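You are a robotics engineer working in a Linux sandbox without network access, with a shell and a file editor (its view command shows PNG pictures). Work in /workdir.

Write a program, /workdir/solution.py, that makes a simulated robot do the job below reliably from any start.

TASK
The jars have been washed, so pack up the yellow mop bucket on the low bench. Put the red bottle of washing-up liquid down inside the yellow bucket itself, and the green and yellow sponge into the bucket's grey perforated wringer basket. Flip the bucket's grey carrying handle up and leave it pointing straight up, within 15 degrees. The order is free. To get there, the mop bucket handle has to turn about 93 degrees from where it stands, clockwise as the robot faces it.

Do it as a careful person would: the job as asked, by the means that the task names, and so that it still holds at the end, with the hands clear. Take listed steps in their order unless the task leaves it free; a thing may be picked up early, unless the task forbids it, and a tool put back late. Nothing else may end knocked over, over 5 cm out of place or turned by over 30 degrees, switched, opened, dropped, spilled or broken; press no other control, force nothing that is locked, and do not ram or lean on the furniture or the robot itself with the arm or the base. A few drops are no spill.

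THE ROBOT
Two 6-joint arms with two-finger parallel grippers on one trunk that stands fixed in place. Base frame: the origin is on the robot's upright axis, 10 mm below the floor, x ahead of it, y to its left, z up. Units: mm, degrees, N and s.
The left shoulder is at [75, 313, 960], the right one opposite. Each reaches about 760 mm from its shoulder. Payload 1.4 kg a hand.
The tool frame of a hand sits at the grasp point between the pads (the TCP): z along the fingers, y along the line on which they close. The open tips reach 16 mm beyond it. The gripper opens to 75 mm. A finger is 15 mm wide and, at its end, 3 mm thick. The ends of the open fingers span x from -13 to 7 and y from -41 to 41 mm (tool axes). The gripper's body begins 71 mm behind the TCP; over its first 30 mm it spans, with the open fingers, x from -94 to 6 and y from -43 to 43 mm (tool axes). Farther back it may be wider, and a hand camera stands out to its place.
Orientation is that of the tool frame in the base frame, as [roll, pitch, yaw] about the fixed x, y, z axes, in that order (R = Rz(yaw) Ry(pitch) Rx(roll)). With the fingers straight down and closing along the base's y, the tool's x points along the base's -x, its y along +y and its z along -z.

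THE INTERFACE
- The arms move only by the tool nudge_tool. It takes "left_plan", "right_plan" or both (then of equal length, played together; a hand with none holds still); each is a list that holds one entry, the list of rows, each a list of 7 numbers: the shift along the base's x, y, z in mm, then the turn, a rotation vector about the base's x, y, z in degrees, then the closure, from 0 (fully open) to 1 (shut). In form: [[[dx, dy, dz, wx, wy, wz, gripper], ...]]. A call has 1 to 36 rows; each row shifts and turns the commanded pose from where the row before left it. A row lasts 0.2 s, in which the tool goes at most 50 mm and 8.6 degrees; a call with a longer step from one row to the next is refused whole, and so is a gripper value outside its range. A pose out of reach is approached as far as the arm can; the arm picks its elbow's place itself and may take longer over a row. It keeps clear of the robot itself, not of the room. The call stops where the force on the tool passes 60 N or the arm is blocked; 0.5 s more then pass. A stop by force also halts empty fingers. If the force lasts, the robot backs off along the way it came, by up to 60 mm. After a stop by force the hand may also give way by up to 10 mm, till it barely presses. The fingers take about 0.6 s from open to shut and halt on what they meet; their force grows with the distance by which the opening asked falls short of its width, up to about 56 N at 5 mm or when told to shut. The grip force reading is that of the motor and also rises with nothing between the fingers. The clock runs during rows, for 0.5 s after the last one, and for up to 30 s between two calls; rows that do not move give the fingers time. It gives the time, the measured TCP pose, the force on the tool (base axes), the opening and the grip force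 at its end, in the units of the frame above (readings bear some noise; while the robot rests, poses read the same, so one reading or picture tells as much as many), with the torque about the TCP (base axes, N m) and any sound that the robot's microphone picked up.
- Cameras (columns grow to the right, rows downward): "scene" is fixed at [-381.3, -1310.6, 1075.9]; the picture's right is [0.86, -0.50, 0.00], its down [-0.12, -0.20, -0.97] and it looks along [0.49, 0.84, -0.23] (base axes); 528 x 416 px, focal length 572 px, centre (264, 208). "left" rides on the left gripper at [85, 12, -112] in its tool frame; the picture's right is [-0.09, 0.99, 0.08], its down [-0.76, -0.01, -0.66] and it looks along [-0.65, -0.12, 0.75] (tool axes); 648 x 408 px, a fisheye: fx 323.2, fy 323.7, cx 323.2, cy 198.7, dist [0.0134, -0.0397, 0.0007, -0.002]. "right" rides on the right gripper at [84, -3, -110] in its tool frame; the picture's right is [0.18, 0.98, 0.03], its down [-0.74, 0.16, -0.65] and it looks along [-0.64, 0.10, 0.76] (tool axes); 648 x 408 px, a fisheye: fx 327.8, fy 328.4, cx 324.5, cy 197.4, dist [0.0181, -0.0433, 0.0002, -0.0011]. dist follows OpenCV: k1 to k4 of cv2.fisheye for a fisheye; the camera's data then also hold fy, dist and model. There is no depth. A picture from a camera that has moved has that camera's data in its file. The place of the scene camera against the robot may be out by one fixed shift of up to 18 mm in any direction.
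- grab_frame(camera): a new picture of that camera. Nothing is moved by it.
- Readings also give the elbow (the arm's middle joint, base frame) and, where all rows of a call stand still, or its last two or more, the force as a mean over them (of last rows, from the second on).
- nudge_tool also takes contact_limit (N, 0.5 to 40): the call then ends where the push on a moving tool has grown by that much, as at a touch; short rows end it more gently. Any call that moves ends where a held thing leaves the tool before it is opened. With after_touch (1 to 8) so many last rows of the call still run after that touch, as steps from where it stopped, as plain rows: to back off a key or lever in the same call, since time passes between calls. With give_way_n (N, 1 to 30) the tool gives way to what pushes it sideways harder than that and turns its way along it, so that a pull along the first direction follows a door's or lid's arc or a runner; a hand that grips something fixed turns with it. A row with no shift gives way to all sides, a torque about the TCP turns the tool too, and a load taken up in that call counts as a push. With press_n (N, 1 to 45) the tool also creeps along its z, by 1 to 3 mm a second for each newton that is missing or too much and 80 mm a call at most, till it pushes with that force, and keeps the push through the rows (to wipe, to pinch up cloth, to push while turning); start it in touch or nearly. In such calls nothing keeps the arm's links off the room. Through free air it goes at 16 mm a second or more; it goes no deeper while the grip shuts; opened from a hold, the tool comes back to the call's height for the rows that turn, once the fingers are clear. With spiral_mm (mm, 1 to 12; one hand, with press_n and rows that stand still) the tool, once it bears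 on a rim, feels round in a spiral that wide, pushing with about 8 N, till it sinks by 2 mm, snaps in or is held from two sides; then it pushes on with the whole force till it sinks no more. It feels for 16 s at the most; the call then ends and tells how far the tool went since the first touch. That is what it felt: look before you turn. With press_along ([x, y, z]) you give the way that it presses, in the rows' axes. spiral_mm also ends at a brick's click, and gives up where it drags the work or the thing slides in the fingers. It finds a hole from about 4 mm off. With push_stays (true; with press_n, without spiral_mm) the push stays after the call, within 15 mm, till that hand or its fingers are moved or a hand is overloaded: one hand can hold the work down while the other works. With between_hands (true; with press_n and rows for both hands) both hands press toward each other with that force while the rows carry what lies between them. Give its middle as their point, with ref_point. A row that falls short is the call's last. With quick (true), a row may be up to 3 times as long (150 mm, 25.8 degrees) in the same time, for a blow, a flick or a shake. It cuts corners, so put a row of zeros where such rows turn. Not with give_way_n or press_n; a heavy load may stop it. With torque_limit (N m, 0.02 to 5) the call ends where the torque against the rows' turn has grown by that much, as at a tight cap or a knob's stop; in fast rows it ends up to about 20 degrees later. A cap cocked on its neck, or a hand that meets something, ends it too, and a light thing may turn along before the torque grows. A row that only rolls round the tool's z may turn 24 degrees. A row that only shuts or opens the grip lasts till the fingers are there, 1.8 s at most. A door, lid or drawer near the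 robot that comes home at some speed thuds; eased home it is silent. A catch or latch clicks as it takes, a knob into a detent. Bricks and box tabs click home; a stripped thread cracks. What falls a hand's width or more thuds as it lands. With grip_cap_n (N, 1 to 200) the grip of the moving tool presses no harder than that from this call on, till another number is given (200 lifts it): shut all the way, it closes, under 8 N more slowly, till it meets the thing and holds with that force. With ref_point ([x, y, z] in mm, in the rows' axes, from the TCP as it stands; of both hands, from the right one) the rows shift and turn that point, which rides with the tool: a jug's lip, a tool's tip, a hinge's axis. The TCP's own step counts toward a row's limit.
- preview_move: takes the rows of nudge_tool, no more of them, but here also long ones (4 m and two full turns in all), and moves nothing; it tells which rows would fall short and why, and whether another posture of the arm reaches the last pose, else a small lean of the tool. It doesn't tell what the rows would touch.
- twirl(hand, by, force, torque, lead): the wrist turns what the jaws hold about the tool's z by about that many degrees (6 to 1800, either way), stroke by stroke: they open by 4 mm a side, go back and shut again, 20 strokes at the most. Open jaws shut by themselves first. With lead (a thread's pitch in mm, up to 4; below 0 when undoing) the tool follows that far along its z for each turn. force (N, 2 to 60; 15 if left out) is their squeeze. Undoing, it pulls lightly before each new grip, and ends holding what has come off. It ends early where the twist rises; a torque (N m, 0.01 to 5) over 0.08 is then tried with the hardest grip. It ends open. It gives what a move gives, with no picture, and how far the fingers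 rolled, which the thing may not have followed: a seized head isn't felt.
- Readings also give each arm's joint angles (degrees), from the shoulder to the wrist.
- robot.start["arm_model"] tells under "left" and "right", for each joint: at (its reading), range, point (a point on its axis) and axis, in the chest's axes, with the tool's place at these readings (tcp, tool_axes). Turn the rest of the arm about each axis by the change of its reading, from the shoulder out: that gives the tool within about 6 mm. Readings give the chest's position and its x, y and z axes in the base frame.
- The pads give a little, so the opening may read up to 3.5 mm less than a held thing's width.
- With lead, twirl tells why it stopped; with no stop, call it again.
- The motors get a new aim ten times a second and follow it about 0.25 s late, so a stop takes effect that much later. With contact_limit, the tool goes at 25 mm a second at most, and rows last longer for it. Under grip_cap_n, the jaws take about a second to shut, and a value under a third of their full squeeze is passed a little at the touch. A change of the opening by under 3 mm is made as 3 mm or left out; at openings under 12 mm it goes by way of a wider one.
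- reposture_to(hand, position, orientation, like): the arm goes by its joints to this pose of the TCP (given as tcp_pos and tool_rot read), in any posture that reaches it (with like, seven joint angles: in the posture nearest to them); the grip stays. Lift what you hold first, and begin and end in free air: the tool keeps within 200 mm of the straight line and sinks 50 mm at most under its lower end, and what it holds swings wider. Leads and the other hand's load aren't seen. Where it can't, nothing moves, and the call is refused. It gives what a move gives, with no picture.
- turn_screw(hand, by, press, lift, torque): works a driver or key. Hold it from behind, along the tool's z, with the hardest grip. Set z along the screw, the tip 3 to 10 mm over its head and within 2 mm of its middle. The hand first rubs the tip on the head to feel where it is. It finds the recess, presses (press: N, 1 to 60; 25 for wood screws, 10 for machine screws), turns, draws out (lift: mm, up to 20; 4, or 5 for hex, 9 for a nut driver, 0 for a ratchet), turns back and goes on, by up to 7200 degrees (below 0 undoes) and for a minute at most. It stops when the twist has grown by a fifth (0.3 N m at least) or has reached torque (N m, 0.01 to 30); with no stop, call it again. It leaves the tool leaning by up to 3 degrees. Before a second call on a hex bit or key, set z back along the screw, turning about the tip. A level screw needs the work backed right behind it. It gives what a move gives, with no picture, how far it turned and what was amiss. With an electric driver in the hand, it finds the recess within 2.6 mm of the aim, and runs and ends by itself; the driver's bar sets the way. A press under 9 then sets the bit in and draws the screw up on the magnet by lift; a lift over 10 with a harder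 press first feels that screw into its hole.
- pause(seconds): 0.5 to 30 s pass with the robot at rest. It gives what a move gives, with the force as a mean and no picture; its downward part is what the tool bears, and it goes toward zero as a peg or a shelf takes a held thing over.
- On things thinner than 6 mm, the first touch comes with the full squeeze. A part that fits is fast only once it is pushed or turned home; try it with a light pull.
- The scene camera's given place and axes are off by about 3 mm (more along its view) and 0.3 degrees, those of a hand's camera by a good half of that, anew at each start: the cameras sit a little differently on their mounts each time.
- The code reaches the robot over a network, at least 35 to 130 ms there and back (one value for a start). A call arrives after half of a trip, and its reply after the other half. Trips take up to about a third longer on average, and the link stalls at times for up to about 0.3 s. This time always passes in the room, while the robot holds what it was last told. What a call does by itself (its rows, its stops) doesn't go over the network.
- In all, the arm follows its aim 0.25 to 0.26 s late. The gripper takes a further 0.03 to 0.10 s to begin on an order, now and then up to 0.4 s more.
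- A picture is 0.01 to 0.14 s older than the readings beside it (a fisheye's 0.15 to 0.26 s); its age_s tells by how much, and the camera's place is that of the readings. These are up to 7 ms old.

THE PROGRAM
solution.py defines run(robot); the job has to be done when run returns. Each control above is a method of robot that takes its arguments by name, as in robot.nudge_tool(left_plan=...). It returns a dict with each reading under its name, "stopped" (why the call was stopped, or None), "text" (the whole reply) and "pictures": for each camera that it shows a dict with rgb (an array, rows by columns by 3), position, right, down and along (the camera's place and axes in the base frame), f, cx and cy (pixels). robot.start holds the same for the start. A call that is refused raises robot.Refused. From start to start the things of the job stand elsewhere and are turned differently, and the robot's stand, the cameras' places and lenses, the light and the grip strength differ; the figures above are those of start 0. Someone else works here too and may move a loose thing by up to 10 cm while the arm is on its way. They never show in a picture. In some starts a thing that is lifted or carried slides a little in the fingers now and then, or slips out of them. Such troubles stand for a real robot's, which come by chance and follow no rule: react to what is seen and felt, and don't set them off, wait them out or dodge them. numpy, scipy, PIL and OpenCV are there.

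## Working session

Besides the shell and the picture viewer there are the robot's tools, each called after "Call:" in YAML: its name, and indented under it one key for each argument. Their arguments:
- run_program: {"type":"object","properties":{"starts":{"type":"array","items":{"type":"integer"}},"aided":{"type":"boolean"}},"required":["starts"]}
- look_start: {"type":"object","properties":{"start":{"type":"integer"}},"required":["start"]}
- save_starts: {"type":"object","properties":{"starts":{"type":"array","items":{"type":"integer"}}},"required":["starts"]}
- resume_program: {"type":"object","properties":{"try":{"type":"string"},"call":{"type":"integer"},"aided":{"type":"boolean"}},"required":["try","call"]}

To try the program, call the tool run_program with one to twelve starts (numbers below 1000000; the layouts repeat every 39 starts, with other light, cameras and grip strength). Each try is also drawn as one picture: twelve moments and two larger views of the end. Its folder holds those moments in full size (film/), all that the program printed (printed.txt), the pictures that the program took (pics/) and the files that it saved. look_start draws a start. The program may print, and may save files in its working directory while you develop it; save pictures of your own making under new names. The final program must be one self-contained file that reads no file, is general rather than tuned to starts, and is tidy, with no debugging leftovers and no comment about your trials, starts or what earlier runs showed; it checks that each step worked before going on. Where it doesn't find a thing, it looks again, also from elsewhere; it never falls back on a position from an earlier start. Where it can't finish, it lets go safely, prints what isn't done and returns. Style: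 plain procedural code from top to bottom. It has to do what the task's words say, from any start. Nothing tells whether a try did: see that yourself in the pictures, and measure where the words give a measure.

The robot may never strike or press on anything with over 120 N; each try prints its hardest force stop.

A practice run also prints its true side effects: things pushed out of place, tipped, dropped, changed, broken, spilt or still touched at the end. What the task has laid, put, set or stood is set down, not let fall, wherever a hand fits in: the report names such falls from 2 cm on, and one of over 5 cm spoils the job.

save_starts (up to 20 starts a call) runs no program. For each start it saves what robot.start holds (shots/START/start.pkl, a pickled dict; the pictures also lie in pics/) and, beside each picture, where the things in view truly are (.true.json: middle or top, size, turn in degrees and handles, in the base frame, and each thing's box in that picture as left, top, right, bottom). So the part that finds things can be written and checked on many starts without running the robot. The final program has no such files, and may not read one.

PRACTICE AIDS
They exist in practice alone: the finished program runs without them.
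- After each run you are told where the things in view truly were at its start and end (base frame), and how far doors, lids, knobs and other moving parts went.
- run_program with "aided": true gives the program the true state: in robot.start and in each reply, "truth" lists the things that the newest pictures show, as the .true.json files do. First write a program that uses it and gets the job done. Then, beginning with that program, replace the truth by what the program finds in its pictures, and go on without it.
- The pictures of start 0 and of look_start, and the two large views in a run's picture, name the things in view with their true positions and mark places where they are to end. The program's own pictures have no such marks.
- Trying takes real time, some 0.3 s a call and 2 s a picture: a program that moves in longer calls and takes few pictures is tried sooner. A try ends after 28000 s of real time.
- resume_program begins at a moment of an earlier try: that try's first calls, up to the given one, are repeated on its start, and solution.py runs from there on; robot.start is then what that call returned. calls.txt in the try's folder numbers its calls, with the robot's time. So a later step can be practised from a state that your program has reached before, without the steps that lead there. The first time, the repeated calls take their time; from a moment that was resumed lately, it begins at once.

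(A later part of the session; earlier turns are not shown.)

View /workdir/v/a.png

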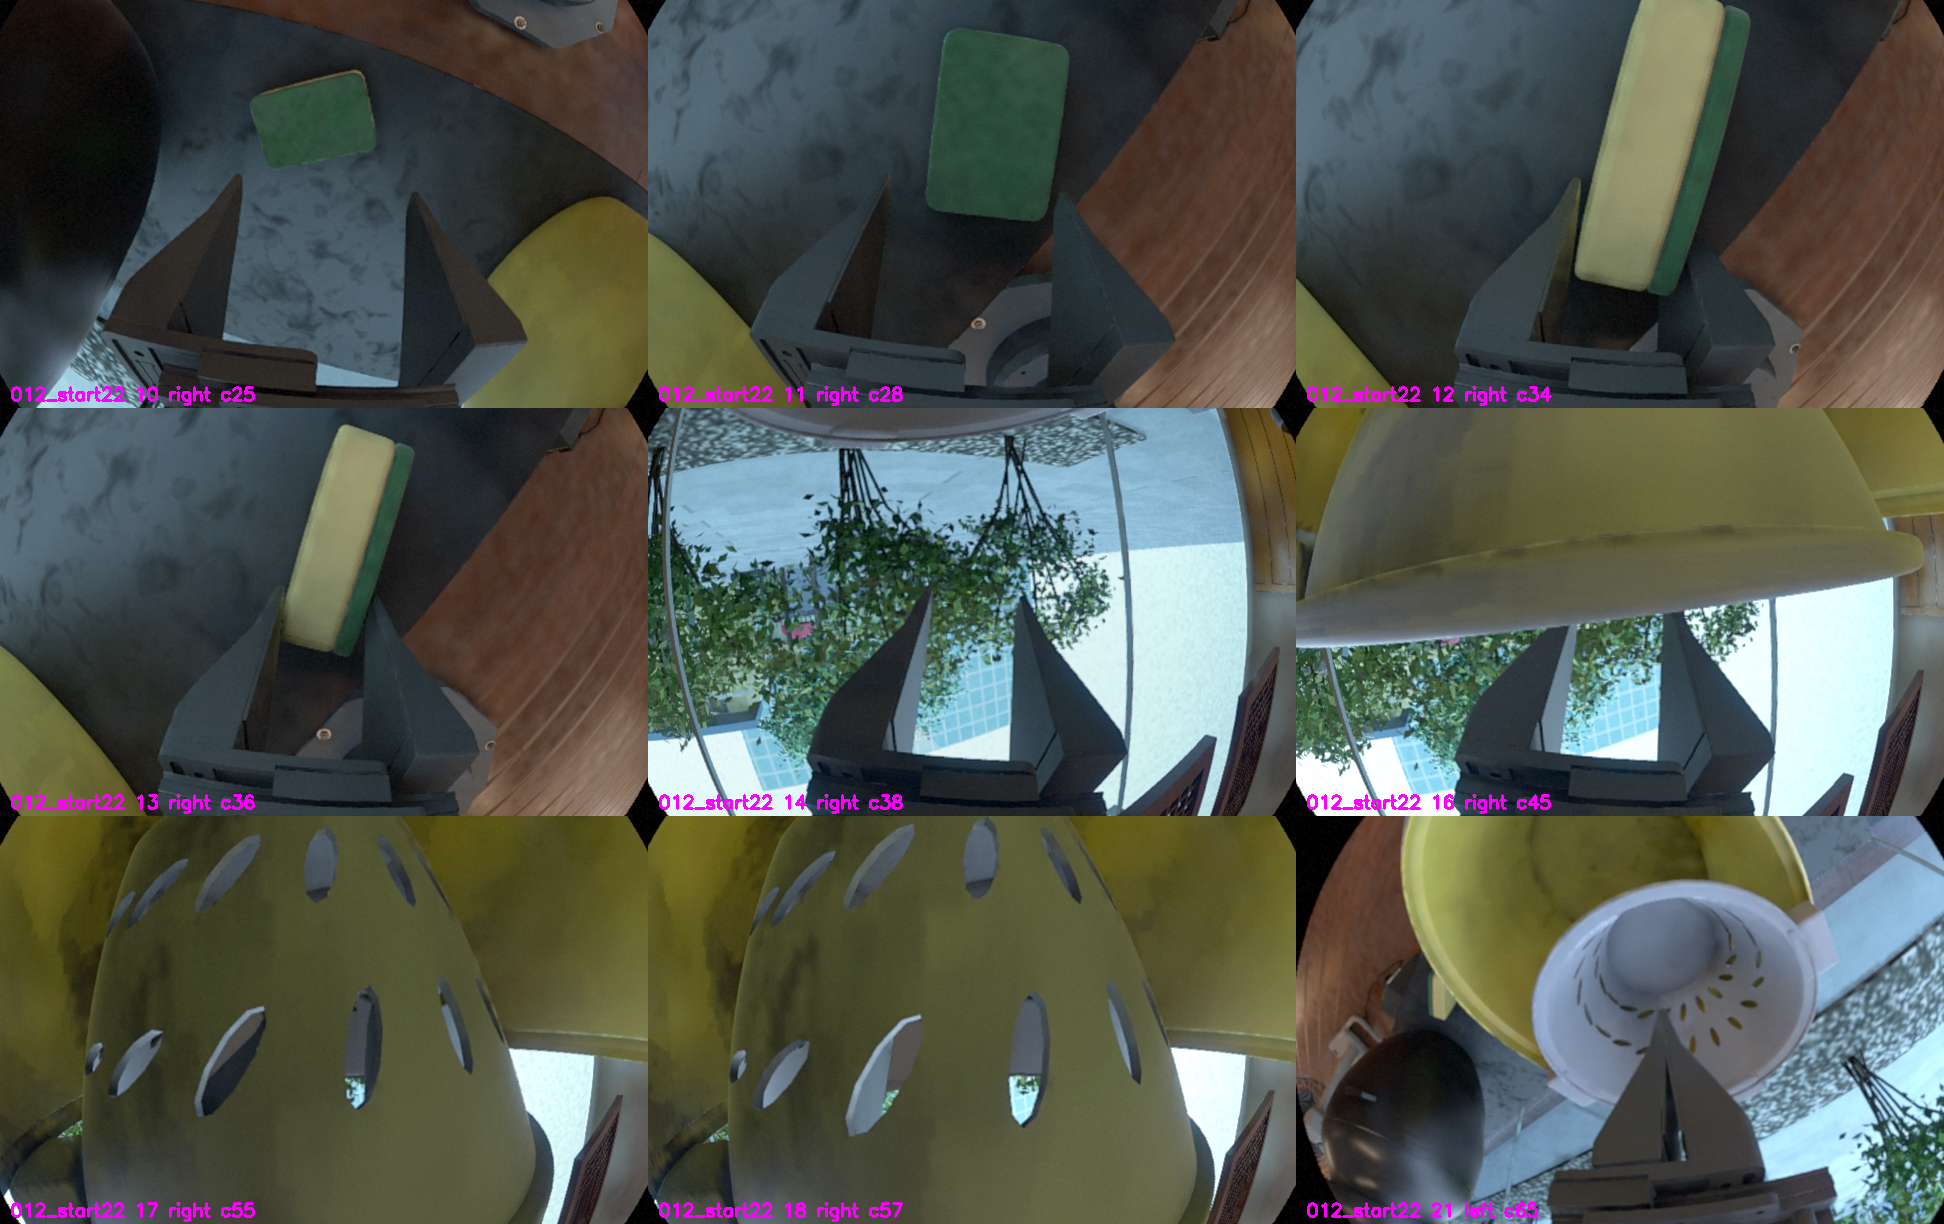

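```bash
cd /workdir && grep -E "shut|lifted|held|plan|Trying|down|open" runs/012_start28/full.txt | cut -c1-220; echo; grep -vE "VIA" runs/012_start0/full.txt | cut -c1-220 | head -120
```

```text
  plan bottle left 0.0 0.0 [  0.   15.  -94.2  -1.7 100.1  -0.2   0. ] None
[6 c14 t34] l shut lag [ 1.7  0.3 -0.3] w 30.0 59.3 B [ 1.4 -0.7 -1.1] [554.0, 47.0] 93.0
[7 c15 t34] l held lag [ 1.7  0.3 -0.3] w 30.0 59.3 | [-7.9  0.8 11.2] yaw 140 tilt 1 | [1.2 2.1 4.7] yaw 125 tilt 0 m 0.91 true (-42.0, 0) B [ 1.4 -1.1 -1. ] [554.0, 47.0] 93.0
[7 c17 t38] l lifted W 6.8 lag [5.3 1.4 7.6] w 30.0 59.3 B [ 1.4 -1.1 -1. ] [554.0, 47.0] 93.0
[8 c18 t38] l held lag [5.3 1.4 7.6] w 30.0 59.3 | [-6.2  0.2  9.2] yaw 136 tilt 1 | [2.  1.5 5.4] yaw 125 tilt 1 m 0.91 true (-42.0, 1) B [ 1.3 -1.2 -1. ] [554.0, 47.0] 93.0
[9 c20 t47] l held lag [1.  0.5 9. ] w 29.8 59.2 | [-0.4 -7.8  7.4] yaw -144 tilt 7 | [2.3 7.1 7.8] yaw -159 tilt 1 m 0.95 true (37.0, 3) B [ 1.1 -1.  -1.2] [554.0, 47.0] 93.0
[10 c25 t53] l held lag [ 1.7 -1.3  4.5] w 29.8 58.6 | [ -0.5 -10.    9.4] yaw -150 tilt 7 | [1.7 6.3 8.7] yaw -159 tilt 1 m 0.97 true (37.0, 3) B [ 1.8 -1.2 -1. ] [554.0, 47.0] 93.0
[11 c28 t58] l held lag [ 3.8 -1.4  6.3] w 29.8 58.7 | [ 3.6 -9.4 21. ] yaw -171 tilt 13 | [1.3 5.  7.8] yaw -159 tilt 1 m 0.69 true (37.0, 3) B [ 2.2 -0.6 -1.1] [554.0, 47.0] 93.0
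[11 c32 t65] l down lag [ 4.6 -1.6 14.3] w 29.8 59.4 B [ 2.2 -0.6 -1.1] [554.0, 47.0] 93.0
[12 c35 t67] l held lag [-0.1 -1.1 -0.2] w 29.8 59.3 | None | [ 0.7  0.9 11.9] yaw -159 tilt 1 m 0.55 true (38.0, 2) B [ 2.2 -0.6 -1.1] [554.0, 47.0] 93.0
[12 c36 t69] l open lag [-0.8 -0.4 -0.8] w 43.8 0.0 B [ 2.2 -0.6 -1.1] [554.0, 47.0] 93.0
  plan sponge right 0.0 0.0 [  0.5  -9.2  12.1   2.1   0.3  45.3  25.  -17.8   0.    3.   14.9 -96.8   0.    0. ] (np.float64(0.0), np.float64(15.991499133726094))
[16 c48 t109] r shut lag [ 1.4  0.  -0.3] w 38.4 8.6 B [ 2.1  1.2 -0.6] [554.0, 47.0] 93.0
[17 c49 t109] r held lag [ 1.4  0.  -0.3] w 38.4 8.6 | [ -0.    6.5 -18.7] yaw 176 tilt 20 | [-3.   1.6 -1. ] yaw 169 tilt 0 m 0.97 true (None, None) B [ 2.1  1.2 -0.6] [554.0, 47.0] 93.0
[17 c50 t112] r lifted W 0.0 lag [-2.9 -0.7 -1.3] w 38.4 8.4 B [ 2.1  1.2 -0.6] [554.0, 47.0] 93.0
[18 c51 t112] r held lag [-2.9 -0.7 -1.3] w 38.4 8.4 | [ -3.4   3.9 -21.1] yaw 169 tilt 22 | [-2.2  3.   1.8] yaw 169 tilt 0 m 0.92 true (None, None) B [ 2.1  1.2 -0.6] [554.0, 47.0] 93.0
[19 c53 t123] r held lag [ 1.  -0.1 -1.7] w 38.4 8.2 | None | [ 2.2 -3.6  7.4] yaw -67 tilt 48 m 0.48 true (None, None) B [ 1.2  0.5 -0.5] [554.0, 47.0] 93.0
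[20 c55 t125] r held lag [ 0.1 -2.  -1.5] w 38.4 8.5 | None | [ 2.5 -3.6  6.5] yaw -67 tilt 48 m 0.48 true (None, None) B [ 1.2  0.4 -0.4] [554.0, 47.0] 93.0
[21 c57 t127] r held lag [ 0.1 -1.2 -0.8] w 38.4 8.4 | None | [ 2.8 -3.8  7.1] yaw -67 tilt 48 m 0.47 true (None, None) B [ 1.1  0.2 -0.3] [554.0, 47.0] 93.0
[21 c59 t131] r down lag [ 2.  -0.1  3. ] w 38.4 8.9 B [ 1.1  0.2 -0.3] [554.0, 47.0] 93.0
[22 c61 t133] r held lag [ 1.5 -0.7  0.7] w 38.4 8.5 | None | [ 4.4 -3.7  6.7] yaw -68 tilt 48 m 0.49 true (None, None) B [ 1.1  0.2 -0.3] [554.0, 47.0] 93.0
[22 c62 t134] r open lag [2.6 0.1 4. ] w 70.3 0.0 B [ 1.1  0.2 -0.3] [554.0, 47.0] 93.0

[3 c3 t10] l lookout lag [ 0.6 -0.4 -2. ] w 75.1 0.1 | [ 9.6  1.3 -0.5] yaw -106 tilt 0 m 0.85 true (63.0, 0) B [11.3 -1.4 -3.5] [635.0, 53.0] 93.0
[4 c6 t17] r lookout lag [-0.5 -0.6 -0.8] w 75.1 0.1 | [ 3.5 -5.6 -1.6] yaw 82 tilt 0 m 0.97 true (None, None) B [ 7.4 -6.1 -4.6] [635.0, 53.0] 93.0
jar [ 520.  -658.   388.4] [512.0, -636.0, 810.0]
[5 c9 t26] l found lag [-1.6  1.6 -0.3] w 75.1 0.1 | [ 7.3  1.4 -0.2] yaw -109 tilt 0 m 0.87 true (63.0, 0) B [ 6.4 -5.6 -3.2] [635.0, 53.0] 93.0
  plan bottle left 0.0 79.40386348462704 [  0.   55.  -75.  -75.   -1.7  -0.   -0. ] None
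   draw 35 (np.float64(31.99702327828451), 35)
   draw 55 (np.float64(17.61413268505327), 55)
   draw 75 (np.float64(17.61413268505327), 55)
   draw 90 (np.float64(11.378963222161047), 90)
[6 c11 t42] l push [524.7  84.7 589.8] [-108.6   34.7    0. ] cost 0 lag [-2.5  1.1 -0.2] w 75.1 0.0 B [ 4.  -3.2 -3.3] [635.0, 53.0] 93.0
LOST left 7 [639.   49.8 389.7 162.3] True [641.7  48.9 390.  163.4]
[8 c16 t49] l push lag [ 6.2 -3.2  3.7] w 0.0 43.3 B [ 6.7 -4.1 -3. ] [635.0, 53.0] 93.0
[8 c17 t51] l push lag [ 5.2 -2.8  5.5] w 0.0 43.0 B [ 6.7 -4.1 -3. ] [635.0, 53.0] 93.0
[8 c18 t57] l push lag [ 31.  -10.4   9.6] w 0.0 42.7 B [79.7 -6.1 -3. ] [562.0, 55.0] 93.0
[8 c19 t59] l push lag [ 6.1 -1.2  1. ] w 0.0 43.0 B [87.7 -8.1 -3. ] [554.0, 57.0] 93.0
LOST left 9 [641.7  48.9 390.  163.4] True [559.5  54.8 389.9 155.1]
[10 c23 t63] l drawn 80 lag [-3.7  2.7 -0.3] w 0.0 43.2 B [ 5.5 -2.2 -3.1] [554.0, 57.0] 93.0
[11 c25 t67] l found lag [-0.2 -2.2 -5.5] w 0.0 43.3 | [4.2 1.6 0.3] yaw -110 tilt 0 m 0.88 true (63.0, 0) B [ 4.5 -1.2 -2.7] [554.0, 57.0] 93.0
  plan bottle left 0.0 17.972652954414784 [  0.   54.1 -75.   14.2  -2.9   0.    0. ] None
LOST left 12 [558.5  55.8 390.3 155.7] True [558.7  54.7 390.2 154.7]
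[13 c29 t76] l close lag [ 3.1 -0.2  5.1] w 75.1 0.0 | [26.2 -5.7 -9.9] yaw -110 tilt 0 m 0.84 true (63.0, 0) B [ 4.7 -2.3 -2.8] [554.0, 57.0] 93.0
Trying again: the bottle is no longer where it was
[14 c31 t82] l found lag [-3.   1.4 -1.9] w 75.1 0.1 | [ 5.4 -0.7  0.3] yaw -112 tilt 0 m 0.88 true (63.0, 0) B [ 4.1 -3.3 -2.7] [554.0, 57.0] 93.0
  plan bottle left 0.0 18.37350003626935 [  0.   54.7 -75.    6.2  -0.7  -0.   -0.1] None
LOST left 15 [558.1  53.7 390.3 155.9] True [558.5  54.6 390.3 154.5]
[16 c35 t90] l close lag [-1.3  0.9  0.9] w 75.1 0.1 | [27.4 -3.2 -8.9] yaw -112 tilt 0 m 0.90 true (63.0, 0) B [ 4.5 -2.4 -2.7] [554.0, 57.0] 93.0
Trying again: the bottle is no longer where it was
[17 c37 t97] l found lag [-0.9 -0.3 -2.2] w 75.1 0.1 | [ 5.5 -0.8  0.3] yaw -111 tilt 0 m 0.88 true (63.0, 0) B [ 4.1 -3.  -2.7] [554.0, 57.0] 93.0
  plan bottle left 0.0 17.830944320522608 [  2.6  54.7 -75.7  10.5  -1.2   0.   -0. ] None
[18 c40 t106] l close lag [-4.6  0.7 -4.2] w 75.1 0.1 | [23.9 -5.5 -4.7] yaw -111 tilt 0 m 0.95 true (63.0, 0) B [ 14.2 -11.1  -3.5] [554.0, 57.0] 93.0
Trying again: the bottle is no longer where it was
[19 c42 t111] l found lag [-0.9  0.3 -3.2] w 75.1 0.1 | [ 5.  -3.6 -1. ] yaw -110 tilt 0 m 0.88 true (63.0, 0) B [ 6.4 -6.  -4. ] [554.0, 57.0] 93.0
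  plan bottle left 0.0 18.37460361016872 [  1.7  55.  -76.4  -8.3 -14.1   0.1   0.1] None
LOST left 20 [560.4  51.  389.  156.9] True [558.6  54.4 389.  155. ]
[21 c46 t119] l close lag [0.8 0.5 2.4] w 75.1 0.1 | [27.9 -8.6 -7.3] yaw -108 tilt 0 m 0.90 true (63.0, 0) B [ 4.6 -2.6 -4. ] [554.0, 57.0] 93.0
Trying again: the bottle is no longer where it was
[22 c48 t125] l found lag [-2.2 -0.1 -2.4] w 75.1 0.1 | [ 4.  -1.7 -1.1] yaw -111 tilt 0 m 0.88 true (63.0, 0) B [ 4.6 -4.2 -4.1] [554.0, 57.0] 93.0
  plan bottle left 0.0 17.90506227658108 [-20.2  54.7 -75.  -11.5   6.    0.1  -0. ] None
[23 c51 t133] l close lag [ 3.6 -0.6  5.3] w 75.1 0.0 | [ 26.9 -11.6  -8.4] yaw -103 tilt 0 m 0.84 true (63.0, 0) B [ 4.6 -4.4 -4.4] [554.0, 57.0] 93.0
Trying again: the bottle is no longer where it was
[24 c53 t138] l found lag [-1.9  0.1 -0.2] w 75.1 0.2 | [ 4.5 -1.5 -1.6] yaw -113 tilt 0 m 0.88 true (63.0, 0) B [ 4.4 -4.1 -4.6] [554.0, 57.0] 93.0
  plan bottle left 0.0 17.96716356882894 [  8.   54.5 -75.3  13.3  -2.3   0.   -0.1] None
LOST left 25 [558.4  52.9 388.4 156.4] True [558.6  54.1 388.4 154.9]
[26 c57 t147] l close lag [-4.1  1.5 -3.5] w 75.1 0.1 | [23.  -3.6 -6.7] yaw -107 tilt 0 m 0.96 true (63.0, 0) B [ 4.6 -2.9 -4.6] [554.0, 57.0] 93.0
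Trying again: the bottle is no longer where it was
[27 c59 t154] l found lag [-0.7  0.3  0.9] w 75.1 0.0 | [ 4.3 -1.6 -1.6] yaw 69 tilt 0 m 0.88 true (63.0, 0) B [ 4.2 -3.9 -4.6] [554.0, 57.0] 93.0
  plan bottle left 0.0 18.10752387813534 [-50.3  53.9 -75.3  -2.9   3.    0.   -0. ] None
[28 c62 t162] l close lag [-0.6 -0.8 -1.1] w 75.1 0.1 | [10.7 -8.9 -5.5] yaw 61 tilt 0 m 0.92 true (63.0, 0) B [  0.7 -23.1  -4.6] [554.0, 57.0] 93.0
    moved [ 6.4 -7.3 -4. ] depth 10.178626811271554
[28 c64 t167] l shut lag [ 1.4  0.4 -0.8] w 30.0 55.9 B [  0.7 -23.1  -4.6] [554.0, 57.0] 93.0
[29 c65 t167] l held lag [ 1.4  0.4 -0.8] w 30.0 55.9 | [ 7.4 -3.8 -6.9] yaw 54 tilt 19 | [ 6.9 -2.1 -5.4] yaw 69 tilt 0 m 0.95 true (63.0, 0) B [  0.2 -24.3  -4.6] [554.0, 57.0] 93.0
[29 c67 t171] l lifted W 7.9 lag [ 2.  -1.3  6.1] w 30.0 55.6 B [  0.2 -24.3  -4.6] [554.0, 57.0] 93.0
[30 c68 t171] l held lag [ 2.  -1.3  6.1] w 30.0 55.6 | [10.8 -6.6 -2.2] yaw 53 tilt 20 | [ 8.7 -2.5 -2.9] yaw 68 tilt 1 m 0.96 true (62.0, 1) B [  0.6 -23.5  -4.5] [554.0, 57.0] 93.0
  place fault 18.005445035191904 None
Trying again: the bottle does not go in
[30 c70 t177] l down lag [ 2.3 -2.6  5.6] w 30.0 55.6 B [  0.6 -23.5  -4.5] [554.0, 57.0] 93.0
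[30 c72 t180] l unloaded lag [-0.8 -0.9  0.2] w 30.0 55.7 B [  0.6 -23.5  -4.5] [554.0, 57.0] 93.0
[31 c73 t180] l held lag [-0.8 -0.9  0.2] w 30.0 55.7 | [ 8.4 -5.1 -4.8] yaw 52 tilt 20 | [ 6.2 -3.  -4.5] yaw 69 tilt 1 m 0.95 true (63.0, 1) B [  0.2 -23.6  -4.5] [554.0, 57.0] 93.0
[31 c74 t182] l open lag [-2.4 -0.9 -0.8] w 44.0 0.1 B [  0.2 -23.6  -4.5] [554.0, 57.0] 93.0
  packed? bottle 0.0
  packed? bottle 0.0
[34 c81 t197] l found lag [ 0.4  2.2 -3.3] w 44.0 0.0 | [ 2.1  0.5 -1. ] yaw -115 tilt 0 m 0.89 true (63.0, 0) B [ 3.7 -1.3 -4. ] [554.0, 57.0] 93.0
  plan bottle left 0.0 18.20498934497243 [-35.3  53.3 -75.   -5.2   3.6   0.   -0. ] None
[35 c84 t206] l close lag [-2.3  1.1 -2. ] w 75.1 0.1 | [ 16.6 -13.   -5.8] yaw -108 tilt 0 m 0.95 true (63.0, 0) B [ 4.3 -1.9 -4.2] [554.0, 57.0] 93.0
Trying again: the bottle is no longer where it was
[36 c86 t212] l push [384.7 131.1 508.9] [101.1 -44.2  -0. ] cost 3 lag [-1.3  1.6 -3.1] w 75.1 0.1 B [ 4.9 -1.9 -4.1] [554.0, 57.0] 93.0
[37 c90 t221] l push lag [-2.   0.4 -2.4] w 0.0 42.8 B [ 4.7 -2.3 -4. ] [554.0, 57.0] 93.0
[37 c91 t223] l push lag [-1.1 -1.1 -2.3] w 0.0 43.1 B [ 4.7 -2.3 -4. ] [554.0, 57.0] 93.0
[37 c92 t228] l push lag [-22.8  13.6 -16.8] w 0.0 43.0 B [-52.3  12.7  -4. ] [611.0, 42.0] 93.0
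[37 c93 t231] l push lag [-12.    7.3  -9.9] w 0.0 43.0 B [-53.3  12.7  -4. ] [612.0, 42.0] 93.0
LOST left 38 [558.7  54.7 389.  156.4] True [632.8  42.  388.9 152.5]
[39 c97 t238] l drawn 7 lag [-2.5 -0.1 -5.1] w 0.0 42.7 B [ 4.8 -3.  -4.1] [628.0, 45.0] 93.0
[40 c100 t251] r found lag [ 1.4  0.6 -1.5] w 75.1 0.1 | [ 4.5 -0.8 -1.7] yaw -96 tilt 0 m 0.98 true (None, None) B [ 7.6  0.2 -4.7] [628.0, 45.0] 93.0
  plan sponge right 17.987018511055165 0.0 [  0.9 -28.    7.  -12.  -10.   37.9  26.5   3.1   0.    6.   36.4 -82.9   0.1  -0. ] (np.float64(0.0), np.float64(11.62744515755739))
[40 c100 t251] r push [ 560.5 -208.2  416.3] [-63.9 -11.7   0. ] cost 1 lag [ 1.4  0.6 -1.5] w 75.1 0.1 B [ 7.6  0.2 -4.7] [628.0, 45.0] 93.0
[41 c104 t263] r push lag [-1.3 -0.6 -0.2] w 0.0 43.2 B [ 7.7  0.3 -5. ] [628.0, 45.0] 93.0
[41 c105 t264] r push lag [16.9  2.8 14.7] w 0.0 43.1 B [ 7.7  0.3 -5. ] [628.0, 45.0] 93.0
[41 c106 t269] r push lag [13.   0.9  7.8] w 0.0 42.9 B [ 7.7  0.3 -5. ] [628.0, 45.0] 93.0
[41 c107 t271] r push lag [-2.4 -2.3 -0.6] w 0.0 43.3 B [ 7.7  0.3 -5. ] [628.0, 45.0] 93.0
[42 c110 t276] r found lag [-3.2  0.  -2.4] w 0.0 43.1 | [ 2.9  0.4 -2. ] yaw -152 tilt 0 m 0.98 true (None, None) B [ 8.1  0.4 -5. ] [628.0, 45.0] 93.0
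[43 c112 t277] r found lag [-7.1 -2.5 -7.4] w 0.0 43.1 | [ 1.5  1.4 -1.9] yaw 24 tilt 0 m 0.95 true (None, None) B [ 7.4  0.5 -4.9] [628.0, 45.0] 93.0
  plan sponge right 0.0 0.0 [ -0.5 -19.1  12.5  -0.5  -0.2  33.7  18.6  36.7   0.1  -7.2  39.8 107.8   0.    0.1] (np.float64(0.06443517524396253), np.float64(9.268030664757163))
[44 c115 t288] r close lag [-1.2  0.9  0.8] w 75.1 0.2 | [-7.2 -3.  -3.5] yaw 25 tilt 0 m 0.99 true (None, None) B [ 7.1 -0.1 -5. ] [628.0, 45.0] 93.0
    moved [-8.7 -4.4 -1.6] depth -7.742912774537432
Trying again: stopped in row 1 (right hand): the held thing left the tool; the commanded pose is now the measured one
[45 c119 t294] r found lag [ 2.8 -0.8  2.9] w 37.5 9.0 | [  86.2   16.6 -146.2] yaw 88 tilt 0 m 0.74 true (None, None) B [ 6.7 -0.  -5.2] [628.0, 45.0] 93.0
[46 c121 t296] r found lag [13.2  3.1 14.9] w 37.5 9.3 | [ 147.3   17.8 -144.1] yaw -102 tilt 90 m 0.83 true (None, None) B [ 7.1  0.4 -5.1] [628.0, 45.0] 93.0
[47 c123 t300] r found lag [-4.1  2.8 -5.9] w 37.5 8.9 | [ 153.9  -42.5 -136.1] yaw 42 tilt 0 m 0.80 true (None, None) B [ 7.1  0.4 -5.1] [628.0, 45.0] 93.0
Trying again: the sponge is not to be seen on the bench
[60 c147 t350] r found lag [ 2.9 -1.6 -1.4] w 37.5 8.9 | [ 162.9  -37.  -136.9] yaw 26 tilt 0 m 0.78 true (None, None) B [ 7.1 -0.7 -5.9] [628.0, 45.0] 93.0
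[61 c149 t357] r found lag [18.2  0.5 31.9] w 37.5 8.7 | None m 0.72 true (None, None) B [ 7.1 -0.7 -5.9] [628.0, 45.0] 93.0
Trying again: the sponge is not to be seen on the bench
[74 c173 t410] r found lag [ 7.9  3.1 15. ] w 37.5 8.8 | None m 0.72 true (None, None) B [ 6.9 -1.4 -5.9] [628.0, 45.0] 93.0
Trying again: the sponge is not to be seen on the bench
[87 c197 t464] r found lag [14.3  3.9 25.4] w 37.5 9.4 | None m 0.72 true (None, None) B [ 7.1 -1.2 -5.9] [628.0, 45.0] 93.0
Trying again: the sponge is not to be seen on the bench
[100 c221 t517] r found lag [14.8  4.4 26.6] w 37.5 8.9 | [  81.    65.2 -149.1] yaw 114 tilt 90 m 0.78 true (None, None) B [ 7.2 -1.6 -6.1] [628.0, 45.0] 93.0
[101 c223 t519] r found lag [16.6  4.2 30.3] w 37.5 9.1 | [ 135.6  262.1 -173.1] yaw 46 tilt 0 m 0.83 true (None, None) B [ 7.2 -1.6 -6.1] [628.0, 45.0] 93.0
Trying again: stopped in row 6 (left hand): the arm was blocked (hand on something outside); the commanded pose is now the measured one
Trying again: stopped in row 17 (left hand): the arm was blocked (hand on something outside); the commanded pose is now the measured one
LOST left 102 [635.2  43.4 386.9 152.9] True [752.5  67.1 386.9 159.1]
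[103 c232 t554] l found lag [ 35.1 -10.7  75.8] w 0.0 43.6 | [ 537.6  566.9 -647.1] yaw -180 tilt 0 m 0.90 true (None, None) B [ 9.5  1.1 -6.1] [743.0, 66.0] 93.0
LOST left 104 [752.5  67.1 386.9 159.1] True [746.1  72.5 386.9 142.3]
[105 c235 t557] l found lag [ 25.6 -36.7  70.4] w 0.0 42.7 | None m 0.72 true (None, None) B [14.1  8.5 -9.1] [732.0, 64.0] 93.0
LOST left 108 [731.   84.  386.9 133.6] True [731.2  85.4 386.9 130.9]
LOST left 111 [731.2  85.4 387.  130.6] True [731.3  85.8 387.  130.8]
Trying again: the sponge is not to be seen on the bench
  handle left 8.72332749557469 [ 58.4 -40.7  52.6  18.2   2.3  -3.6   4.2]
[121 c273 t631] l stroke lag [ 117.9 -152.6  -11.4] w 0.0 42.6 B [ 5.4 -4.  -5.7] [715.0, 98.0] 93.0
[123 c277 t637] l handle 68.0 clarity 1 each [array([-70.,   1.]), array([70.,  1.])] lag [ 204.4  -40.9 -185.9] w 0.0 42.6 B [ 7.1 -3.  -5.7] [715.0, 98.0] 93.0
  handle left 5.471958254469067 [ 45.2 -47.6  76.7  22.2   3.1  -4.2   6.4]
[125 c288 t654] l stroke lag [ 105.3 -120.2   62.1] w 0.0 43.0 B [ 6.8 -2.9 -5.7] [715.0, 98.0] 93.0
[127 c292 t659] l handle 78.0 clarity 2 each [array([78.,  3.]), array([70.,  1.])] lag [ 218.2  -20.8 -107.8] w 0.0 43.0 B [ 8.  -2.2 -5.7] [715.0, 98.0] 93.0
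  handle left 7.333044374399273 [ 47.9 -26.9  67.5 -96.8   2.8   0.1  -1.7]
[129 c303 t677] l stroke lag [120.2 -96.9  87.9] w 0.0 43.1 B [ 8.  -2.4 -5.7] [715.0, 98.0] 93.0
[131 c307 t683] l handle 80.0 clarity 3 each [array([80.,  4.]), array([72.,  1.])] lag [235.   -5.  -71.8] w 0.0 43.0 B [ 8.5 -1.6 -5.6] [715.0, 98.0] 93.0
  handle left 6.312830539825689 [ 49.1 -45.4  72.   24.7   2.9  -4.3   0.6]
[133 c318 t702] l stroke lag [ 121.  -123.3  123.5] w 0.0 42.6 B [ 8.5 -1.6 -5.6] [715.0, 98.0] 93.0
[135 c322 t708] l handle 74.0 clarity 4 each [array([79.,  5.]), array([72.,  2.])] lag [221.6 -15.4 -59.5] w 0.0 43.1 B [ 8.7 -1.3 -5.6] [715.0, 98.0] 93.0
  handle left 6.086704977218452 [ 47.8 -47.3  72.6  26.7   2.3  -4.5   4.4]
```

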